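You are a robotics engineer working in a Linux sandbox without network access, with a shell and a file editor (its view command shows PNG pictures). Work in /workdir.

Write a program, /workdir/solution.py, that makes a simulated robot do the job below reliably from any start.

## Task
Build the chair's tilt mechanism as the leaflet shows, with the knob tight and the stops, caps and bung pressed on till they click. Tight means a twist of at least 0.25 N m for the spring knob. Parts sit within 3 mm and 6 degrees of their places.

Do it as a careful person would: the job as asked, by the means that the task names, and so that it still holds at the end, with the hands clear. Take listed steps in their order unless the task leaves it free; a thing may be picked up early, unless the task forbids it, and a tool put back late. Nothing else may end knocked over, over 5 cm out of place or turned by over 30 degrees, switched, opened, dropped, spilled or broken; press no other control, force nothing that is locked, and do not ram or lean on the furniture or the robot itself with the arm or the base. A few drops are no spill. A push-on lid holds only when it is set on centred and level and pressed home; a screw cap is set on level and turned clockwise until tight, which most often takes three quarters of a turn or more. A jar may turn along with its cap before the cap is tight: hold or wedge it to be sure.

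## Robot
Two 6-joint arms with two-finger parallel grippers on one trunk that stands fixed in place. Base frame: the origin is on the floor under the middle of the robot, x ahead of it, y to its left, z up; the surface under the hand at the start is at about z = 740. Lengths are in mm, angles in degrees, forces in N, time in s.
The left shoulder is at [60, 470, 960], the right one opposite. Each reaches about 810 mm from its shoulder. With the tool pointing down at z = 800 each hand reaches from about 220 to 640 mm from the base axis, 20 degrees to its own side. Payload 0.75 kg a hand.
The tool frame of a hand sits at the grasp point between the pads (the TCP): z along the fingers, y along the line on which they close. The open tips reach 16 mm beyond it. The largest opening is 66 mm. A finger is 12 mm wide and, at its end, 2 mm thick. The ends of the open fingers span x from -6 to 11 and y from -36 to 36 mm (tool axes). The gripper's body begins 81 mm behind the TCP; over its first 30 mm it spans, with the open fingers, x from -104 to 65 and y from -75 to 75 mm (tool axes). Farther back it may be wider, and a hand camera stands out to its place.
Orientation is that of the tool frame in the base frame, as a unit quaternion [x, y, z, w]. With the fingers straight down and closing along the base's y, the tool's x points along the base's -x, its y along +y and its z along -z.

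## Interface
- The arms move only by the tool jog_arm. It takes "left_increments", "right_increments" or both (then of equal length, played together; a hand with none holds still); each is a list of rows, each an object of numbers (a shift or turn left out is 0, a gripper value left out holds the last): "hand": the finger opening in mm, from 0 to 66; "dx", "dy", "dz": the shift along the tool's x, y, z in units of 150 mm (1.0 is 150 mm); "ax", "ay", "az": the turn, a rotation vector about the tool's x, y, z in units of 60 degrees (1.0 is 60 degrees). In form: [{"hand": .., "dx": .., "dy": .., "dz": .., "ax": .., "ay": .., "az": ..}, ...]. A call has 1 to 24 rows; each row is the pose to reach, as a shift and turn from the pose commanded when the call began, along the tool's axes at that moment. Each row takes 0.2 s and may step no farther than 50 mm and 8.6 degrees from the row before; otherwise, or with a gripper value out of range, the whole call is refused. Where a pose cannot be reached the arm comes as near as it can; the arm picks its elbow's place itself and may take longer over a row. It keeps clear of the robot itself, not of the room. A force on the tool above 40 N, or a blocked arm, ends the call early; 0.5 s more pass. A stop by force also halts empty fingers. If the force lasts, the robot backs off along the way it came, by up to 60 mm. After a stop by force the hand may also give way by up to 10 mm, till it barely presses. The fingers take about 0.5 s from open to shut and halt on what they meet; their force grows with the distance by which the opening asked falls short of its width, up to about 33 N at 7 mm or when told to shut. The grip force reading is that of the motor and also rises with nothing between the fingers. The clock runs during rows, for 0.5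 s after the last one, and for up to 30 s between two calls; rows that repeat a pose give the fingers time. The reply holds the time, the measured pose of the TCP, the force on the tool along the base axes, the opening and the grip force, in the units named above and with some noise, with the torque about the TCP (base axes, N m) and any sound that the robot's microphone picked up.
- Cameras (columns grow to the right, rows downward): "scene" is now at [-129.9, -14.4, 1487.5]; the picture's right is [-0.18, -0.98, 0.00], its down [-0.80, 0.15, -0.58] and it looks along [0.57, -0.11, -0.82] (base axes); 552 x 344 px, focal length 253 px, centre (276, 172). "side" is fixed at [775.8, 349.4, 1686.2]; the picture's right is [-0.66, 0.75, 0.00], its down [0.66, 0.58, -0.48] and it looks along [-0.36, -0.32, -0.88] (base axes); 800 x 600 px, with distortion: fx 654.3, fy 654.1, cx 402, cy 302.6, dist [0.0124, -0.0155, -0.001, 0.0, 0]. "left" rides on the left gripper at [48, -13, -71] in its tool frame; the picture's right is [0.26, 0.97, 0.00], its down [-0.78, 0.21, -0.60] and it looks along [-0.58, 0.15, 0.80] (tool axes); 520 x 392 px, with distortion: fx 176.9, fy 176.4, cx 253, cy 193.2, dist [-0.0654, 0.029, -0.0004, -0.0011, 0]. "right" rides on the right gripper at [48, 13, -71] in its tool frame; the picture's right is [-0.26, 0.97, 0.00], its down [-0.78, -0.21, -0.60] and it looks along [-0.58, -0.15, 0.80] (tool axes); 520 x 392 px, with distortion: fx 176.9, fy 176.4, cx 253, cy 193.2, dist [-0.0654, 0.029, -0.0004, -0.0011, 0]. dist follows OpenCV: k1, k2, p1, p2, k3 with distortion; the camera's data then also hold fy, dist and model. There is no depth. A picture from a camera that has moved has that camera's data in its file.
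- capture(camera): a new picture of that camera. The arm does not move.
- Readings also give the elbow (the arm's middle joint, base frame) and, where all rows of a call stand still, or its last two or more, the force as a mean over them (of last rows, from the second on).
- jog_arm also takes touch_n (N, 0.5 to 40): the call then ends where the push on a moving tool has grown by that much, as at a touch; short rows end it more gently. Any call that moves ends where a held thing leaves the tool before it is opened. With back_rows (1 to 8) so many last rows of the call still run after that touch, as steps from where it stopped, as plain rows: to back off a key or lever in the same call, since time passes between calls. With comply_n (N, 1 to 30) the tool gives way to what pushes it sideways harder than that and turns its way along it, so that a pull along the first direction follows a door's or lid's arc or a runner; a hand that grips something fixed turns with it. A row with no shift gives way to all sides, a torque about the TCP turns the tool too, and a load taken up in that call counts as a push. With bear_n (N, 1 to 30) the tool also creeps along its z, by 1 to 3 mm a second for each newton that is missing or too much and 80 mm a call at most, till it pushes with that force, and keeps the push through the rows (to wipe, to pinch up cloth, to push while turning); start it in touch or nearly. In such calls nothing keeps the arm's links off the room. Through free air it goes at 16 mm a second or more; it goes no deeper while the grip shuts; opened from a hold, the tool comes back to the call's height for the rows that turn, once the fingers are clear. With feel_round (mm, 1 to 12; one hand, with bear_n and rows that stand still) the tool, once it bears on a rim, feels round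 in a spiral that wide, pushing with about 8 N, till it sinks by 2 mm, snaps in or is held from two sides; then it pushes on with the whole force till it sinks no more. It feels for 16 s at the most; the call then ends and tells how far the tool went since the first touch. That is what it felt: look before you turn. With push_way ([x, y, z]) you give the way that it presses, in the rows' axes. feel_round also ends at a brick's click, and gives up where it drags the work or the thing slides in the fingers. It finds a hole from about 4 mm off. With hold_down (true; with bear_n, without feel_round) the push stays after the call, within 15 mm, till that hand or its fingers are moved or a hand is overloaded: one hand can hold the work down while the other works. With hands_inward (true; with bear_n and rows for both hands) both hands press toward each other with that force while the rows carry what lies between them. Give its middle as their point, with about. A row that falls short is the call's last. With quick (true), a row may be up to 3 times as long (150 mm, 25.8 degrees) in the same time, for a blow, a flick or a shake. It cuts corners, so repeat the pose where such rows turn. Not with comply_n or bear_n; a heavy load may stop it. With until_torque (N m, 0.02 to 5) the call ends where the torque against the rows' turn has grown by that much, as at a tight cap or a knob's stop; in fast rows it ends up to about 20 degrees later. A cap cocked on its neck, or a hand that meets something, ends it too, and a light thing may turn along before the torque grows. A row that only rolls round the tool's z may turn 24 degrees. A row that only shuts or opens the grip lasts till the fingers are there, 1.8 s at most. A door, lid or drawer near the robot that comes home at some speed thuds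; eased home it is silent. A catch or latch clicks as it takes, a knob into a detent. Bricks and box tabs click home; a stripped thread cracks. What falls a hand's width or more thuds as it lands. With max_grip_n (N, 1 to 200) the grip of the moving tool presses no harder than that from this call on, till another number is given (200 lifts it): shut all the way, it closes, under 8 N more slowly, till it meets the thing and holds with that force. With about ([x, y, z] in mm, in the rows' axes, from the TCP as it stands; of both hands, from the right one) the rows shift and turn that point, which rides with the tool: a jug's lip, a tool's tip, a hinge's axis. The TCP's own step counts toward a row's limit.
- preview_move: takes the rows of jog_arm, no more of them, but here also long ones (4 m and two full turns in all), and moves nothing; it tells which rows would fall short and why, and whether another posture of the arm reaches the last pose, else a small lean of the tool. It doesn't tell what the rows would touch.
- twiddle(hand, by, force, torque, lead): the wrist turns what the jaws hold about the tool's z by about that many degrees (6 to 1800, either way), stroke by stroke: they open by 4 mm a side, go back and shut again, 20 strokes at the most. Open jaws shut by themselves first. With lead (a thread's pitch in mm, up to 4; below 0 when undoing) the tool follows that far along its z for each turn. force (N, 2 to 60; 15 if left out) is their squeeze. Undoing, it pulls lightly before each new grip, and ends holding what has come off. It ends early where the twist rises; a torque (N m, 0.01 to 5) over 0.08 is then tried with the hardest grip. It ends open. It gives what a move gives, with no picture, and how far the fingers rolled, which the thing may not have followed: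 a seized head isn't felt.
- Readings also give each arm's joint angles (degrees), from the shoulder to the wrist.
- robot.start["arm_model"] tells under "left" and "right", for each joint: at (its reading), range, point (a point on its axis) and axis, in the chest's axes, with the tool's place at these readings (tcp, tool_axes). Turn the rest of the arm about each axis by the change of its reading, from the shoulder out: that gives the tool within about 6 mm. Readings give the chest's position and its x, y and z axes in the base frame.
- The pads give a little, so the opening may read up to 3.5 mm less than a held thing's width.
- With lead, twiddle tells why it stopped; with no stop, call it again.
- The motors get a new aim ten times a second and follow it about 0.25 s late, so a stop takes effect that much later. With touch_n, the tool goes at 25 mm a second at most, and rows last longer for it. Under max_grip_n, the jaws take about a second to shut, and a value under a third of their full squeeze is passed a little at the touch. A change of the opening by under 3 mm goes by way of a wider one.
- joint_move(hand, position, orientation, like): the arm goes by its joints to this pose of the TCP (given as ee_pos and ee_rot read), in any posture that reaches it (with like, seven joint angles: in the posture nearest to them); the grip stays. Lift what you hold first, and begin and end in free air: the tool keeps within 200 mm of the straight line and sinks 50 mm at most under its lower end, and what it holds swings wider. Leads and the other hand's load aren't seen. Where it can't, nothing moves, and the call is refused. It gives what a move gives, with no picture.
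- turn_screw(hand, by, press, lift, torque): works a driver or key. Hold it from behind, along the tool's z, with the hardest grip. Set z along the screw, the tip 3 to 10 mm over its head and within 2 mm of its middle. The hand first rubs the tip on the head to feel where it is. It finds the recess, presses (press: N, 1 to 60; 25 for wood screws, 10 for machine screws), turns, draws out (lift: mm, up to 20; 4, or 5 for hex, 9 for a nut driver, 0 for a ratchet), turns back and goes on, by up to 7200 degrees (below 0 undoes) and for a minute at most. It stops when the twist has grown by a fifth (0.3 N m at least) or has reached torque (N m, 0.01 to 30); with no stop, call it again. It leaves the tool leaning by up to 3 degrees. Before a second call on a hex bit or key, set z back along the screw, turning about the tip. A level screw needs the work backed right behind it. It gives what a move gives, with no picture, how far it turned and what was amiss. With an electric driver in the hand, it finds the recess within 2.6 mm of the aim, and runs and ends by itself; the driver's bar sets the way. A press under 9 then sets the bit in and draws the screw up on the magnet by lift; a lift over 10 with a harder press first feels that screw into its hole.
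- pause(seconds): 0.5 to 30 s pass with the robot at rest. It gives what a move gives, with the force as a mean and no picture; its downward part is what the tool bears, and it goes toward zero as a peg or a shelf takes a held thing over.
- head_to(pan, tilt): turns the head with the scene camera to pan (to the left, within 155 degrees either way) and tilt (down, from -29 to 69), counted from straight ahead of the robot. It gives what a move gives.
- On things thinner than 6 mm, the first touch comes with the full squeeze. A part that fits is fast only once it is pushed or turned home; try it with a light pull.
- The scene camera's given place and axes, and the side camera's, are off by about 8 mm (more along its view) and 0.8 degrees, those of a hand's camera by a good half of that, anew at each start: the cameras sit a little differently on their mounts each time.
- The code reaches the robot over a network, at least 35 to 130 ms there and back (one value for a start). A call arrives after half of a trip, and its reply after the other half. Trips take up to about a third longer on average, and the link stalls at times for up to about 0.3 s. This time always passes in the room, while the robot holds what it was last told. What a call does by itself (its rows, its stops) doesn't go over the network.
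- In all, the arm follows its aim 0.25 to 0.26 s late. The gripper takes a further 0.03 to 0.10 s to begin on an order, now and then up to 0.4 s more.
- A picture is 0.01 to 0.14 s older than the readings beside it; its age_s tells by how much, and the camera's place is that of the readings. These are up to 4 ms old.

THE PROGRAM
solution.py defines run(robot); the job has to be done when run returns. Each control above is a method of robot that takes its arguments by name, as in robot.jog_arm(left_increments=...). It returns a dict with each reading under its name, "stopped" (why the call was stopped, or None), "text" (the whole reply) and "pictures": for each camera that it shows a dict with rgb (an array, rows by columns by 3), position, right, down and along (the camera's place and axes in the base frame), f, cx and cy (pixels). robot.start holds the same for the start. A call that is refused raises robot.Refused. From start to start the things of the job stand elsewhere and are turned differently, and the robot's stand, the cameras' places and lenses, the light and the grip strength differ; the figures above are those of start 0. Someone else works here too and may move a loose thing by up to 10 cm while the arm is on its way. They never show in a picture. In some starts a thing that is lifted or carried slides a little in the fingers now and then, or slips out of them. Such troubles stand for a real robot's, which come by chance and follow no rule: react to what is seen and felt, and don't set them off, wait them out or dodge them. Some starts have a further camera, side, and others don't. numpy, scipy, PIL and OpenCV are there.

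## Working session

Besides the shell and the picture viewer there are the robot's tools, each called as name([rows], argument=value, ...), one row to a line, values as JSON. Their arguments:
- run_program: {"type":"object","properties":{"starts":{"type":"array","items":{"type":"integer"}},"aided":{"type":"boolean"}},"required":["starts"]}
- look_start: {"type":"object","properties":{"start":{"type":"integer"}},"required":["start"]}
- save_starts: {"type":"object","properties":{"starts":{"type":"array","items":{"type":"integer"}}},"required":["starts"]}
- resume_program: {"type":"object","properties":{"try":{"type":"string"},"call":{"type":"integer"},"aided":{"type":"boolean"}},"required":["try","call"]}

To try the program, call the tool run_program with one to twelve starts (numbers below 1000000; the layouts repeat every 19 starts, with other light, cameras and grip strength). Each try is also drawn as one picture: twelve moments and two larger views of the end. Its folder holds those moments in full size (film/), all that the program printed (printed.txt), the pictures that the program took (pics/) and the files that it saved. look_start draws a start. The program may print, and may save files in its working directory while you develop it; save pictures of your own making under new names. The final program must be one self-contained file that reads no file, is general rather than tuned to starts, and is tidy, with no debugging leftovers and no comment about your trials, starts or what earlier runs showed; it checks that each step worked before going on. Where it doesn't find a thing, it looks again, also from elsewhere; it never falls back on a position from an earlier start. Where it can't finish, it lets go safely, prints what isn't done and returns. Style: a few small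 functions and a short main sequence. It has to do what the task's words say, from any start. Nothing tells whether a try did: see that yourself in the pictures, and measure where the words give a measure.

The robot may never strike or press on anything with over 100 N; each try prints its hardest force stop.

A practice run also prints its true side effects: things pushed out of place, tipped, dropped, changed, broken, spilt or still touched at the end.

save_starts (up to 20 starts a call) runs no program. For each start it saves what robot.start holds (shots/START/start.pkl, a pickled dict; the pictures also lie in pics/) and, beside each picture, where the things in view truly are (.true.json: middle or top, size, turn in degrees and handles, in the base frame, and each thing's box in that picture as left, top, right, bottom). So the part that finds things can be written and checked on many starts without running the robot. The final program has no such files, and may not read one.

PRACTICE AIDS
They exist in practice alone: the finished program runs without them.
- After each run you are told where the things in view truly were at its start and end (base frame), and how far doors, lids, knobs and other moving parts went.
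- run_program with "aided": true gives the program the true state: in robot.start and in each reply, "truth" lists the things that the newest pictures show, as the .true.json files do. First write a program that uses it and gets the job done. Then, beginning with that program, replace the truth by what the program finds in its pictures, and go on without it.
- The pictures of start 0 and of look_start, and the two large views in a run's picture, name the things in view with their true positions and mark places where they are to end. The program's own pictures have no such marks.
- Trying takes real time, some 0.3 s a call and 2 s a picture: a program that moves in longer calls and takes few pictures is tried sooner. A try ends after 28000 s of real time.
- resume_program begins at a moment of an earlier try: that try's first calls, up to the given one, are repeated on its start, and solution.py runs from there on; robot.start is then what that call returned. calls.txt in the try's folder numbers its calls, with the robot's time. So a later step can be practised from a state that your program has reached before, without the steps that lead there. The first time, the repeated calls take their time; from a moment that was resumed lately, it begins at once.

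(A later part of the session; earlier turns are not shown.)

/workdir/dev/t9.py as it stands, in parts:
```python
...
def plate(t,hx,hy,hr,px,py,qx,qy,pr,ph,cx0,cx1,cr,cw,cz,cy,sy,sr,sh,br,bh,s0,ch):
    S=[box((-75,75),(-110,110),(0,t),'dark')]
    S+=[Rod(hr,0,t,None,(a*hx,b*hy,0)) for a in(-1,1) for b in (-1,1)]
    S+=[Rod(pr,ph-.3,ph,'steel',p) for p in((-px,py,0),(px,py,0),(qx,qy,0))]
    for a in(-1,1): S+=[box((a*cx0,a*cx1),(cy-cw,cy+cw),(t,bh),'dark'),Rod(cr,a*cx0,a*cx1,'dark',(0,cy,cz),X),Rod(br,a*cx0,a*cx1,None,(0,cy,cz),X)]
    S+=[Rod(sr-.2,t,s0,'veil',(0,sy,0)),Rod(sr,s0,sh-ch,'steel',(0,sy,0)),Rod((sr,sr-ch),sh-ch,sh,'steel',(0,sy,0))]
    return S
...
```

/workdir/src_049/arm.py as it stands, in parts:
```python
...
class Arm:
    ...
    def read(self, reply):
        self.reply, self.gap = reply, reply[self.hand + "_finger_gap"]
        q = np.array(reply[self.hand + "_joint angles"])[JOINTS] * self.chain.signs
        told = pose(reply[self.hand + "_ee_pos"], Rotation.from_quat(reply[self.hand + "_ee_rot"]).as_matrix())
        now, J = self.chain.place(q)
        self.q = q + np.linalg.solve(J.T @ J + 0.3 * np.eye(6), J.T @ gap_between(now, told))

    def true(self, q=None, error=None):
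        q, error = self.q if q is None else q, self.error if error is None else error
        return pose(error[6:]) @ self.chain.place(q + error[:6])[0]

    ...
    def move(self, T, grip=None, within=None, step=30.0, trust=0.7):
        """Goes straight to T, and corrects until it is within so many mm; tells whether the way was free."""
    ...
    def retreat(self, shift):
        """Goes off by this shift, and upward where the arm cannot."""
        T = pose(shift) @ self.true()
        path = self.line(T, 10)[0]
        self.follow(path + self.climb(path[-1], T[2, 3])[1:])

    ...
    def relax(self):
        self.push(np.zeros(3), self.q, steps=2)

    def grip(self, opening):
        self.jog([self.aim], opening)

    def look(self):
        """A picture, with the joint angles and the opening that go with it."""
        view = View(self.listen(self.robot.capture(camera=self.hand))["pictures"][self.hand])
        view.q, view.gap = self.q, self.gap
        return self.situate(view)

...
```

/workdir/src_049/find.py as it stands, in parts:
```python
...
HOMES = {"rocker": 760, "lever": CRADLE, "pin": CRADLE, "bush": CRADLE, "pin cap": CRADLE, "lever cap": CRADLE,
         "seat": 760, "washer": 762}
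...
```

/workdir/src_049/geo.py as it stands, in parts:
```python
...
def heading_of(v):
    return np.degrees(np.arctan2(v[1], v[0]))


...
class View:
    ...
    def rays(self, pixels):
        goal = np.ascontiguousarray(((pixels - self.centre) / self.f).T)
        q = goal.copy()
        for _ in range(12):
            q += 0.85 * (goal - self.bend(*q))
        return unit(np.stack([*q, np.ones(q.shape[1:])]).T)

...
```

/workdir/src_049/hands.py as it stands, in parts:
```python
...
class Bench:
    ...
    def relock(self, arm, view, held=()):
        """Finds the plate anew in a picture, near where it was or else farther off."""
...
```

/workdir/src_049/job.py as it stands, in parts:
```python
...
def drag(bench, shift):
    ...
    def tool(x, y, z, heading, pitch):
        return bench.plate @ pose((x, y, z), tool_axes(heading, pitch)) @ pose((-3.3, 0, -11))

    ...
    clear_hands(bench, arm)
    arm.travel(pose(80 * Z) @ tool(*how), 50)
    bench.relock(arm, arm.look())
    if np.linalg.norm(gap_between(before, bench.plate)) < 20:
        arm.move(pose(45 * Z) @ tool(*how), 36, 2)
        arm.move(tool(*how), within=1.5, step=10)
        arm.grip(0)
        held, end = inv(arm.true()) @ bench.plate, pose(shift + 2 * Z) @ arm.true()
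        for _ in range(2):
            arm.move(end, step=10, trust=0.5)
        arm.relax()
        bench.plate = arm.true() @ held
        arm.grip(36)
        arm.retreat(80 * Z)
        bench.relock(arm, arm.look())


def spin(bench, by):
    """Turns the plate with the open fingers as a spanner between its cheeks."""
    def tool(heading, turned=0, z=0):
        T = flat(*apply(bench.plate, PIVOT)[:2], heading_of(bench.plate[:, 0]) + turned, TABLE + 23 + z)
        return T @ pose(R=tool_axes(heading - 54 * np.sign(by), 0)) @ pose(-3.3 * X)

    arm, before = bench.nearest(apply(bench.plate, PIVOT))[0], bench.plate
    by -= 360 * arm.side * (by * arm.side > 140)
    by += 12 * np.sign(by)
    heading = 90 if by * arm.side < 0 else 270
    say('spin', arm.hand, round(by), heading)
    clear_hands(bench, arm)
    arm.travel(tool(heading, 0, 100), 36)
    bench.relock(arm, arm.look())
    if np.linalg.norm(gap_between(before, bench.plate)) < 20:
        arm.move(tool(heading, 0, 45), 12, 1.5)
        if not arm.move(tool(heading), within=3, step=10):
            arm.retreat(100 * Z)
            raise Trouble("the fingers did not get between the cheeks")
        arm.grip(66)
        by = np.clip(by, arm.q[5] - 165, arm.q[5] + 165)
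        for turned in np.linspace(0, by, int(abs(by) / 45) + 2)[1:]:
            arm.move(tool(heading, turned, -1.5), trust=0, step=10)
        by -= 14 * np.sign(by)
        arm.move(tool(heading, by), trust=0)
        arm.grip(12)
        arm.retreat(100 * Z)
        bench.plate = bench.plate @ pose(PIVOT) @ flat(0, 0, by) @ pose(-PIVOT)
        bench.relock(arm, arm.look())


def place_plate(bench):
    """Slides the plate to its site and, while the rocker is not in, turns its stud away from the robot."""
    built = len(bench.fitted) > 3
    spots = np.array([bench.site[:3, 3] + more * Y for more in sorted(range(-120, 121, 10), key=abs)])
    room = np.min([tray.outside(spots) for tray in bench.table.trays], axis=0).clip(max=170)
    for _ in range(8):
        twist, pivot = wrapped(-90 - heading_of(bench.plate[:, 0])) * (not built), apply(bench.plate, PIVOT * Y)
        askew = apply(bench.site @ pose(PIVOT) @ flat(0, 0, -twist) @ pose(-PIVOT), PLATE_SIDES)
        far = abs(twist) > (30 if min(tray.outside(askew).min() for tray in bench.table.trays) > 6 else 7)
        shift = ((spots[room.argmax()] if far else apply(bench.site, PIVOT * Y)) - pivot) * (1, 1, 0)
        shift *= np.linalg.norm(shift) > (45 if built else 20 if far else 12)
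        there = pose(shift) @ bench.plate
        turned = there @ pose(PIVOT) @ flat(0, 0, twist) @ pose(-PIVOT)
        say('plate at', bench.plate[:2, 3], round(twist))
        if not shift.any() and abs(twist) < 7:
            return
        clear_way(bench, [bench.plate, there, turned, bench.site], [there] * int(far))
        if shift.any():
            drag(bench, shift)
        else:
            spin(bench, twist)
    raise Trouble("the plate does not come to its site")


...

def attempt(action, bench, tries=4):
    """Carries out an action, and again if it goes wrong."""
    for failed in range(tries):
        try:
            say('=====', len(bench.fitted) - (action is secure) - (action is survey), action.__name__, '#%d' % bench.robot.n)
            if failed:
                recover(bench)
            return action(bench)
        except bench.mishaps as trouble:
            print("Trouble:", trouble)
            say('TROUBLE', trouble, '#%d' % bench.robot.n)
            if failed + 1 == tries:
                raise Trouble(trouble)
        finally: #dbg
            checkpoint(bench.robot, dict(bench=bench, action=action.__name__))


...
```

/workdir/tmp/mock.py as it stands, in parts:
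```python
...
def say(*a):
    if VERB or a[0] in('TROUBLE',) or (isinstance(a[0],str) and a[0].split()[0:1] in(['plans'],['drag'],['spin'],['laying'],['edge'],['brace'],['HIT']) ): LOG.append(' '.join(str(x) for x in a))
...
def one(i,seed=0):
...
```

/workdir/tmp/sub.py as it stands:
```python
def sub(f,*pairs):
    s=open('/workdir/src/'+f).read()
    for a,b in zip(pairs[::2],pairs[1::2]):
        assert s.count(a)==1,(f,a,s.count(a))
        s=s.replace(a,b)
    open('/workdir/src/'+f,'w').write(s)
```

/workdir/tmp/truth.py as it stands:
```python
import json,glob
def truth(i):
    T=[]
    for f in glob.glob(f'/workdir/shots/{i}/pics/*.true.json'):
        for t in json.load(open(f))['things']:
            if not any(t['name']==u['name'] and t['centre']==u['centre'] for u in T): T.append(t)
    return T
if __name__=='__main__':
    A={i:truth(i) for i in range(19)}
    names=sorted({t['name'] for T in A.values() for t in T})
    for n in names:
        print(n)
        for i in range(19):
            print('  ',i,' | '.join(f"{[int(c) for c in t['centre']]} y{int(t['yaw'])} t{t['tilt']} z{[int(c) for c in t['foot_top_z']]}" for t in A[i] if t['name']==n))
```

```bash
cd /workdir/tmp; python - <<'E'
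from sub import sub
sub('job.py',
'''        for _ in range(2):
            arm.move(end, step=10, trust=0.5)
        arm.relax()
        bench.plate = arm.true() @ held
        arm.grip(36)
        arm.retreat(80 * Z)
        bench.relock(arm, arm.look())


def spin(bench, by):
    """Turns the plate with the open fingers as a spanner between its cheeks."""
''',
'''        try:
            for _ in range(2):
                arm.move(end, step=10, trust=0.5)
            arm.relax()
        finally:
            bench.plate = arm.true() @ held
            arm.grip(36)
            arm.retreat(80 * Z)
        bench.relock(arm, arm.look())


def slip_out(arm):
    """Lifts the shut fingers out from between the cheeks; if they have shut on a cheek, they let it go first."""
    arm.grip(0)
    say('   slip out', arm.gap)
    if arm.gap > 4:
        arm.grip(min(arm.gap + 22, 66))
    arm.retreat(100 * Z)


def spin(bench, by):
    """Turns the plate with the open fingers as a spanner between its cheeks; of a long turn it makes only half."""
''',
'''    by += 12 * np.sign(by)
''',
'''    by = by / np.ceil(abs(by) / 115) + 12 * np.sign(by)
''',
'''        by = np.clip(by, arm.q[5] - 165, arm.q[5] + 165)
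        for turned in np.linspace(0, by, int(abs(by) / 45) + 2)[1:]:
            arm.move(tool(heading, turned, -1.5), trust=0, step=10)
        by -= 14 * np.sign(by)
        arm.move(tool(heading, by), trust=0)
        arm.grip(12)
        arm.retreat(100 * Z)
''',
'''        by, bench.lost = np.clip(by, arm.q[5] - 165, arm.q[5] + 165), True
        try:
            for turned in np.linspace(0, by, int(abs(by) / 45) + 2)[1:]:
                arm.move(tool(heading, turned, -1.5), trust=0, step=10)
            by -= 14 * np.sign(by)
            arm.move(tool(heading, by), trust=0)
        finally:
            slip_out(arm)
''',
'''    for _ in range(8):
        twist, pivot''',
'''    for _ in range(12):
        twist, pivot''',
'def attempt(action, bench, tries=4):','def attempt(action, bench, tries=7):')
E
cat mock.py; cd ..; diff src/job.py src_049/job.py
```

```text
"""dry run of the plans on true layouts, no pictures"""
import sys,pickle,time,os
sys.path.insert(0,'/workdir');sys.path.insert(0,'/workdir/tmp')
src=open('/workdir/solution.py').read()
g={'__name__':'sol'};exec(compile(src,'solution.py','exec'),g);globals().update({k:v for k,v in g.items() if not k.startswith('__')})
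from truth import truth
VERB=os.environ.get('V')
def say(*a):
    if VERB or a[0] in('TROUBLE',) or (isinstance(a[0],str) and a[0].split()[0:1] in(['plans'],['drag'],['spin'],['laying'],['edge'],['brace'],['HIT']) ): LOG.append(' '.join(str(x) for x in a))
np.set_printoptions(legacy='1.25',precision=0)
g['say']=say;g['verify']=g['noted']=g['checkpoint']=lambda *a:None;g['extra']=lambda r:[]
class R:
    n=0;Refused=KeyError
def jog(self,aims,grip=None,**o):
    R.n+=1;last=self.aim
    for a in aims:
        d=gap_between(self.chain.place(last)[0],self.chain.place(a)[0]);last=a
        assert np.linalg.norm(d[:3])<50 and (np.linalg.norm(d[3:])<8.6 or np.linalg.norm(d[:3])<1),d
        assert np.all(np.abs(a)[5]<178),a
        self.q=np.clip(self.q,a-SAG-PLAY,a-SAG+PLAY)
        pts=apply(self.true(),hand_shell(self.gap if grip is None or grip==0 else grip));other=B.other(self)
        near=[p for p in B.loose if p.place is not None and np.linalg.norm(p.middle()-self.true()[:3,3])<70]
        held=self.busy.part if isinstance(self.busy,Hold) else None
        bodies=[('table',GROUND),('hand',(hand_model(other.gap),other.true())),('plate',B.work()[0])]+[('tray',b) for b in B.table.bodies]+[(p.name,(MODELS[p.name],p.place)) for p in B.loose if p not in near and p is not held and p.place is not None]
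        for n,b in bodies:
            c=clearance(pts,b)
            fn=[f.name for f in __import__('traceback').extract_stack() if f.filename=='solution.py'] if c<-2 else 0
            if c<-2 and not {'push','let_go'}&set(fn) and not(n=='plate' and ('spin' in fn or 'drag' in fn or 'steady' in fn)): 
                s='HIT %s %s %s %d'%(self.hand,n,fn[1:7],c)
                if s not in LOG: LOG.append(s)
    assert len(aims)<=24
    self.aim=np.array(aims[-1])
    if grip is not None:
        self.gap=grip
        if grip==0 and hasattr(R,'closing'): self.gap=R.closing
    self.reply={'text':'',self.hand+'_ft_torque':[0,0,0]}
    return 'until_torque' not in o
Arm.jog=jog
oc=Hold.close
def close(s,place): R.closing=s.kind.width;oc(s,place)
Hold.close=close
class V: place=np.eye(4); q=np.zeros(6)
Arm.look=lambda s:V();Bench.relock=lambda *a:None
g['likeness']=lambda n,p,v,b,m=np.eye(4)[None],w=1:1-np.linalg.norm(m[:,:3,3],axis=1)/100
def adj(n,p,*a,**k): return p,1
g['judge']=lambda n,p,*a,**k:(1,p);Hold.sits=lambda s:True;adj.last=();g['adjust']=adj
def ident(name,spot,*a):
    p=min((p for p in B.loose if p.name==name),key=lambda p:np.linalg.norm(p.middle()[:2]-spot))
    P=p.place;t=np.degrees(np.arccos(np.clip(P[2,2],-1,1)))
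    if getattr(p,'laid',0):
        tilt=min(p.kind.tilts,key=lambda a:abs(a-t));c=p.middle();z=TRAY if any(tr.outside(c)<0 for tr in B.table.trays) else TABLE
        P=pose((*c[:2],z))@resting(name,tilt,heading_of(-P[:3,2]) if tilt%180 else heading_of(P[:,0]))
    return 1,P
g['identify']=ident;g['bore_seen']=lambda *a:1
od=Hold.set_down
def sd(s,p): od(s,p);s.part.laid=1
Hold.set_down=sd
g['start_thread']=lambda h:(h.line_up(18,(0,0)),h.drive(9,4,0),h.arm.roll(290,20))
def tight(h):
    h.arm.grip(64);h.arm.roll(-150-h.arm.q[5],22);h.arm.roll(295,12.4);h.let_go();return True
g['tighten']=tight;g['make_click']=lambda h:True
def one(i,seed=0):
    global B,LOG
    LOG=[];t0=time.time();R.n=0;rng=np.random.default_rng(seed+i)
    R.start=pickle.load(open(f'/workdir/shots/{i}/start.pkl','rb'));T=truth(i);B=Bench(R)
    t=thing(T,'cheek plate');B.plate=flat(*t['centre'][:2],t['yaw'],TABLE)
    ro,pin,se=thing(T,'socket rocker'),thing(T,'pivot pin'),thing(T,'spring seat')
    B.table=Table.__new__(Table);B.table.trays=[]
    for side,c,yaw,off in((1,ro['centre'],ro['yaw'],(-122,0,0)),(-1,pin['centre'],se['yaw']+90,(117,3,0))):
        tr=Tray.__new__(Tray);tr.side,tr.half=side,np.divide(TRAYS[side],2);tr.place=flat(*c[:2],yaw,TABLE)@pose(off)
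        tr.solids=[box(tr.half[0]*np.array((-1,1)),tr.half[1]*np.array((-1,1)),(0,12),'wood')];B.table.trays.append(tr);B.stands+=[([Rod(r,12,19,'wood',(x,y,0))],tr.place) for x,y,r in TRAY_PEGS[side]]
    B.table.bodies=[(t.solids,t.place) for t in B.table.trays]+[(LEAFLET,flat(max(t.place[0,3]+t.half[0] for t in B.table.trays),np.mean([t.place[1,3] for t in B.table.trays]),0,TABLE))];B.table.edge=min(t.place[0,3]-t.half[0] for t in B.table.trays)-30
    B.loose=from_truth(T);B.table.middle=np.mean([t.place[1,3] for t in B.table.trays])
    for a in B.arms: a.wall=680+a.side*np.mean([t.place[1,3] for t in B.table.trays])
    for p in B.loose:
        if p.name in HOMES: p.sure=True;B.stands.append(stand_under(p.name,p.place))
        else:
            t=thing(T,[k for k,v in NAMES.items() if v==p.name][0],p.middle())
            Rm=turn(Z,rng.uniform(0,360))@turn(Y,-t['tilt']);p.place=pose(t['centre']-Rm@middle(p.name),Rm)
    B.site=choose_site(B);say('edge',round(B.table.edge),'site',B.site[:2,3])
    for a in B.arms: a.park(66)
    fails=0
    while len(B.fitted)<15 and fails<2:
        k=len(B.fitted)
        try: fit_part(B);secure(B);fails=0
        except Trouble as e:
            import traceback;say('TROUBLE',k,e,[f.name for f in traceback.extract_tb(e.__traceback__)][2:]);fails+=1
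    print('=====',i,'fitted',len(B.fitted),'calls',R.n,round(time.time()-t0),'s');print('\n'.join(LOG))
for i in sys.argv[1:]: one(int(i))
282,289c282,287
<         try:
<             for _ in range(2):
<                 arm.move(end, step=10, trust=0.5)
<             arm.relax()
<         finally:
<             bench.plate = arm.true() @ held
<             arm.grip(36)
<             arm.retreat(80 * Z)
---
>         for _ in range(2):
>             arm.move(end, step=10, trust=0.5)
>         arm.relax()
>         bench.plate = arm.true() @ held
>         arm.grip(36)
>         arm.retreat(80 * Z)
293,301d290
< def slip_out(arm):
<     """Lifts the shut fingers out from between the cheeks; if they have shut on a cheek, they let it go first."""
<     arm.grip(0)
<     say('   slip out', arm.gap)
<     if arm.gap > 4:
<         arm.grip(min(arm.gap + 22, 66))
<     arm.retreat(100 * Z)
< 
< 
303c292
<     """Turns the plate with the open fingers as a spanner between its cheeks; of a long turn it makes only half."""
---
>     """Turns the plate with the open fingers as a spanner between its cheeks."""
310c299
<     by = by / np.ceil(abs(by) / 115) + 12 * np.sign(by)
---
>     by += 12 * np.sign(by)
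322,329c311,317
<         by, bench.lost = np.clip(by, arm.q[5] - 165, arm.q[5] + 165), True
<         try:
<             for turned in np.linspace(0, by, int(abs(by) / 45) + 2)[1:]:
<                 arm.move(tool(heading, turned, -1.5), trust=0, step=10)
<             by -= 14 * np.sign(by)
<             arm.move(tool(heading, by), trust=0)
<         finally:
<             slip_out(arm)
---
>         by = np.clip(by, arm.q[5] - 165, arm.q[5] + 165)
>         for turned in np.linspace(0, by, int(abs(by) / 45) + 2)[1:]:
>             arm.move(tool(heading, turned, -1.5), trust=0, step=10)
>         by -= 14 * np.sign(by)
>         arm.move(tool(heading, by), trust=0)
>         arm.grip(12)
>         arm.retreat(100 * Z)
339c327
<     for _ in range(12):
---
>     for _ in range(8):
514c502
< def attempt(action, bench, tries=7):
---
> def attempt(action, bench, tries=4):
```

```bash
cd /workdir; python build.py aid y2; cd tmp; nproc; sed -e 's/^def one(i,seed=0):/def one(i,yaw,seed=0):/' -e "s/t\['yaw'\],TABLE)/yaw,TABLE)/" mock.py | python -c "
import sys
s=sys.stdin.read()
a=s.index('    fails=0')
s=s[:a]+'''    for p in list(B.loose):
        if p.name not in HOMES: B.loose.remove(p)
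    try: place_plate(B)
    except Trouble as e:
        import traceback;say('TROUBLE',e,[f.name for f in traceback.extract_tb(e.__traceback__)][2:])
    print(i,yaw,'|'.join(l[:60] if l[0] in 'HT' else ' '.join(l.split()[:3]) if l[0]=='s' else l[:4] for l in LOG[1:]),round(heading_of(B.plate[:,0])),flush=True)
for i in sys.argv[1:]:
    for yaw in range(-170,180,25): one(int(i),yaw)
'''
open('mock2.py','w').write(s)"
for i in 4 9 10 3; do OMP_NUM_THREADS=1 timeout 400 python mock2.py $i > m2_$i.txt 2>&1 & done; wait; cat m2_*.txt
```

```text
2
10 0.0 drag|spin right 92 -92
10 0.0 drag|spin right 67 -92
10 0.0 drag|spin right 42 -92
10 0.0 drag -95
10 0.0 drag|spin right -32 -88
10 0.0 drag|spin right -57 -88
10 0.0 drag|spin right -82 -88
10 0.0 drag|spin right -107 -88
10 0.0 drag|spin right -72|spin right -74 -88
10 0.0 drag|spin right 120|spin right 122 -92
10 0.0 drag|spin right 107|spin right 109 -92
10 0.0 drag|spin right 95|spin right 97 -92
10 0.0 drag|spin right 82|spin right 84 -92
10 0.0 drag|spin right 127 -92
3 1.0 drag|spin left 92|drag -92
3 1.0 drag|spin left 67|drag -92
3 1.0 drag|spin left 42|drag -92
3 1.0 drag -95
3 1.0 drag|spin left -32|drag -88
3 1.0 drag|spin left -57|drag -88
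3 1.0 drag|spin right -82|drag -88
3 1.0 drag|spin left -107|drag -88
3 1.0 drag|spin right -72|spin right -74|drag -88
3 1.0 drag|spin left -84|spin left -86|drag -88
3 1.0 drag|spin left -97|spin left -99|drag -88
3 1.0 drag|spin right 94|spin right 96|drag -92
3 1.0 drag|spin right 82|spin right 84|drag -92
3 1.0 drag|spin left 70|spin left 72|drag -92
4 0.0 drag|spin right 92 -92
4 0.0 drag|spin right 67 -92
4 0.0 drag|spin right 42 -92
4 0.0 drag -95
4 0.0 drag|spin right -32 -88
4 0.0 drag|spin right -57 -88
4 0.0 drag|spin right -82 -88
4 0.0 drag|spin right -107 -88
4 0.0 drag|spin right -72|spin right -74 -88
4 0.0 drag|spin right 119|spin right 121 -92
4 0.0 drag|spin right 107|spin right 109 -92
4 0.0 drag|spin right 95|spin right 97 -92
4 0.0 drag|spin right 82|spin right 84 -92
4 0.0 drag|spin right 70|spin right 72 -92
9 0.0 drag|spin right 92 -92
9 0.0 drag|spin right 67 -92
9 0.0 drag|spin right 42 -92
9 0.0 drag -95
9 0.0 drag|spin right -32 -88
9 0.0 drag|spin right -57 -88
9 0.0 drag|spin right -82 -88
9 0.0 drag|spin right -107 -88
9 0.0 drag|spin right -72|spin right -74 -88
9 0.0 drag|spin right 120|spin right 122 -92
9 0.0 drag|spin right 107|spin right 109 -92
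9 0.0 drag|spin right 94|spin right 96 -92
9 0.0 drag|spin right 82|spin right 84 -92
9 0.0 drag|spin right 70|spin right 72 -92
```

```bash
cd /workdir; python build.py final; python tmp/lint.py; grep -n -i -E "dbg|debug|truth|pickle|open\(|say\(|noted|verify|checkpoint|start [0-9]|trial|todo" solution.py; grep -n "#" solution.py; head -30 solution.py; grep -n "def drag" -A88 solution.py
```

```text
long fit 32
long approach 33
long drag 31
unused local edges eye
undefined top side
undefined top peg
undefined top x
undefined top z
undefined top y
undefined top v
16:# Poses, solids and cameras
233:# Fitting models to the edges in pictures
382:# The parts, the hand, and the steps of the leaflet
546:# Moving the arms
852:# Finding the plate and the errors of the arms
988:# Finding the trays and the loose parts
1217:# Choosing grasps
1326:# Taking, holding and fitting a part
1686:# The job
"""Builds the chair's tilt mechanism in the leaflet's order.

Parts are found by fitting models of them to the edges in the hand cameras' pictures. The soft
joints are led past their friction, each part is felt into its seat, and each step is checked by
sight, sound or torque. Lengths are in mm, angles in degrees, and poses are 4 x 4 matrices.
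"""
import re
from functools import lru_cache

import cv2
import numpy as np
from scipy.optimize import least_squares
from scipy.spatial import ConvexHull
from scipy.spatial.transform import Rotation

# Poses, solids and cameras

X, Y, Z = np.eye(3)


def unit(v):
    v = np.asarray(v, float)
    return v / np.maximum(np.linalg.norm(v, axis=-1, keepdims=True), 1e-12)


def pose(p=(0, 0, 0), R=None):
    T = np.eye(4)
    T[:3, 3] = p
    if R is not None:
        T[:3, :3] = R
1934:def drag(bench, shift):
1935-    """Slides the plate by one of its cheeks or by the stud."""
1936-    def tool(x, y, z, heading, pitch):
1937-        return bench.plate @ pose((x, y, z), tool_axes(heading, pitch)) @ pose((-3.3, 0, -11))
1938-
1939-    def effort(arm, *how):
1940-        return sum(strain(arm, pose(at) @ tool(*how)) for at in (0 * Z, 80 * Z, shift, shift + 80 * Z)) + abs(how[4]) / 10 + how[2] / 5
1941-
1942-    grips = np.vstack([grid((-38.2, 38.2), [PIVOT[1]], (13, 22), (-90, 90), range(-40, 41, 10)),
1943-                       grid([0], [STUD[1]], [60], range(0, 360, 30), range(-40, 1, 10))])
1944-    options = [(arm, *how) for arm in bench.arms for how in grips]
1945-    best = cheapest(options, effort, lambda arm, *how: crowding(tool(*how), (15, 36), bench.obstacles()))
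1946-    if best is None:
1947-        raise Trouble("the plate is out of reach")
1948-    (arm, *how), before = best, bench.plate
1949-    clear_hands(bench, arm)
1950-    arm.travel(pose(80 * Z) @ tool(*how), 50)
1951-    bench.relock(arm, arm.look())
1952-    if np.linalg.norm(gap_between(before, bench.plate)) < 20:
1953-        arm.move(pose(45 * Z) @ tool(*how), 36, 2)
1954-        arm.move(tool(*how), within=1.5, step=10)
1955-        arm.grip(0)
1956-        held, end = inv(arm.true()) @ bench.plate, pose(shift + 2 * Z) @ arm.true()
1957-        try:
1958-            for _ in range(2):
1959-                arm.move(end, step=10, trust=0.5)
1960-            arm.relax()
1961-        finally:
1962-            bench.plate = arm.true() @ held
1963-            arm.grip(36)
1964-            arm.retreat(80 * Z)
1965-        bench.relock(arm, arm.look())
1966-
1967-
1968-def slip_out(arm):
1969-    """Lifts the shut fingers out from between the cheeks; if they have shut on a cheek, they let it go first."""
1970-    arm.grip(0)
1971-    if arm.gap > 4:
1972-        arm.grip(min(arm.gap + 22, 66))
1973-    arm.retreat(100 * Z)
1974-
1975-
1976-def spin(bench, by):
1977-    """Turns the plate with the open fingers as a spanner between its cheeks; of a long turn it makes only half."""
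1978-    def tool(heading, turned=0, z=0):
1979-        T = flat(*apply(bench.plate, PIVOT)[:2], heading_of(bench.plate[:, 0]) + turned, TABLE + 23 + z)
1980-        return T @ pose(R=tool_axes(heading - 54 * np.sign(by), 0)) @ pose(-3.3 * X)
1981-
1982-    arm, before = bench.nearest(apply(bench.plate, PIVOT))[0], bench.plate
1983-    by -= 360 * arm.side * (by * arm.side > 140)
1984-    by = by / np.ceil(abs(by) / 115) + 12 * np.sign(by)
1985-    heading = 90 if by * arm.side < 0 else 270
1986-    clear_hands(bench, arm)
1987-    arm.travel(tool(heading, 0, 100), 36)
1988-    bench.relock(arm, arm.look())
1989-    if np.linalg.norm(gap_between(before, bench.plate)) < 20:
1990-        arm.move(tool(heading, 0, 45), 12, 1.5)
1991-        if not arm.move(tool(heading), within=3, step=10):
1992-            arm.retreat(100 * Z)
1993-            raise Trouble("the fingers did not get between the cheeks")
1994-        arm.grip(66)
1995-        by, bench.lost = np.clip(by, arm.q[5] - 165, arm.q[5] + 165), True
1996-        try:
1997-            for turned in np.linspace(0, by, int(abs(by) / 45) + 2)[1:]:
1998-                arm.move(tool(heading, turned, -1.5), trust=0, step=10)
1999-            by -= 14 * np.sign(by)
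2000-            arm.move(tool(heading, by), trust=0)
2001-        finally:
2002-            slip_out(arm)
2003-        bench.plate = bench.plate @ pose(PIVOT) @ flat(0, 0, by) @ pose(-PIVOT)
2004-        bench.relock(arm, arm.look())
2005-
2006-
2007-def place_plate(bench):
2008-    """Slides the plate to its site and, while the rocker is not in, turns its stud away from the robot."""
2009-    built = len(bench.fitted) > 3
2010-    spots = np.array([bench.site[:3, 3] + more * Y for more in sorted(range(-120, 121, 10), key=abs)])
2011-    room = np.min([tray.outside(spots) for tray in bench.table.trays], axis=0).clip(max=170)
2012-    for _ in range(12):
2013-        twist, pivot = wrapped(-90 - heading_of(bench.plate[:, 0])) * (not built), apply(bench.plate, PIVOT * Y)
2014-        askew = apply(bench.site @ pose(PIVOT) @ flat(0, 0, -twist) @ pose(-PIVOT), PLATE_SIDES)
2015-        far = abs(twist) > (30 if min(tray.outside(askew).min() for tray in bench.table.trays) > 6 else 7)
2016-        shift = ((spots[room.argmax()] if far else apply(bench.site, PIVOT * Y)) - pivot) * (1, 1, 0)
2017-        shift *= np.linalg.norm(shift) > (45 if built else 20 if far else 12)
2018-        there = pose(shift) @ bench.plate
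2019-        turned = there @ pose(PIVOT) @ flat(0, 0, twist) @ pose(-PIVOT)
2020-        if not shift.any() and abs(twist) < 7:
2021-            return
2022-        clear_way(bench, [bench.plate, there, turned, bench.site], [there] * int(far))
```

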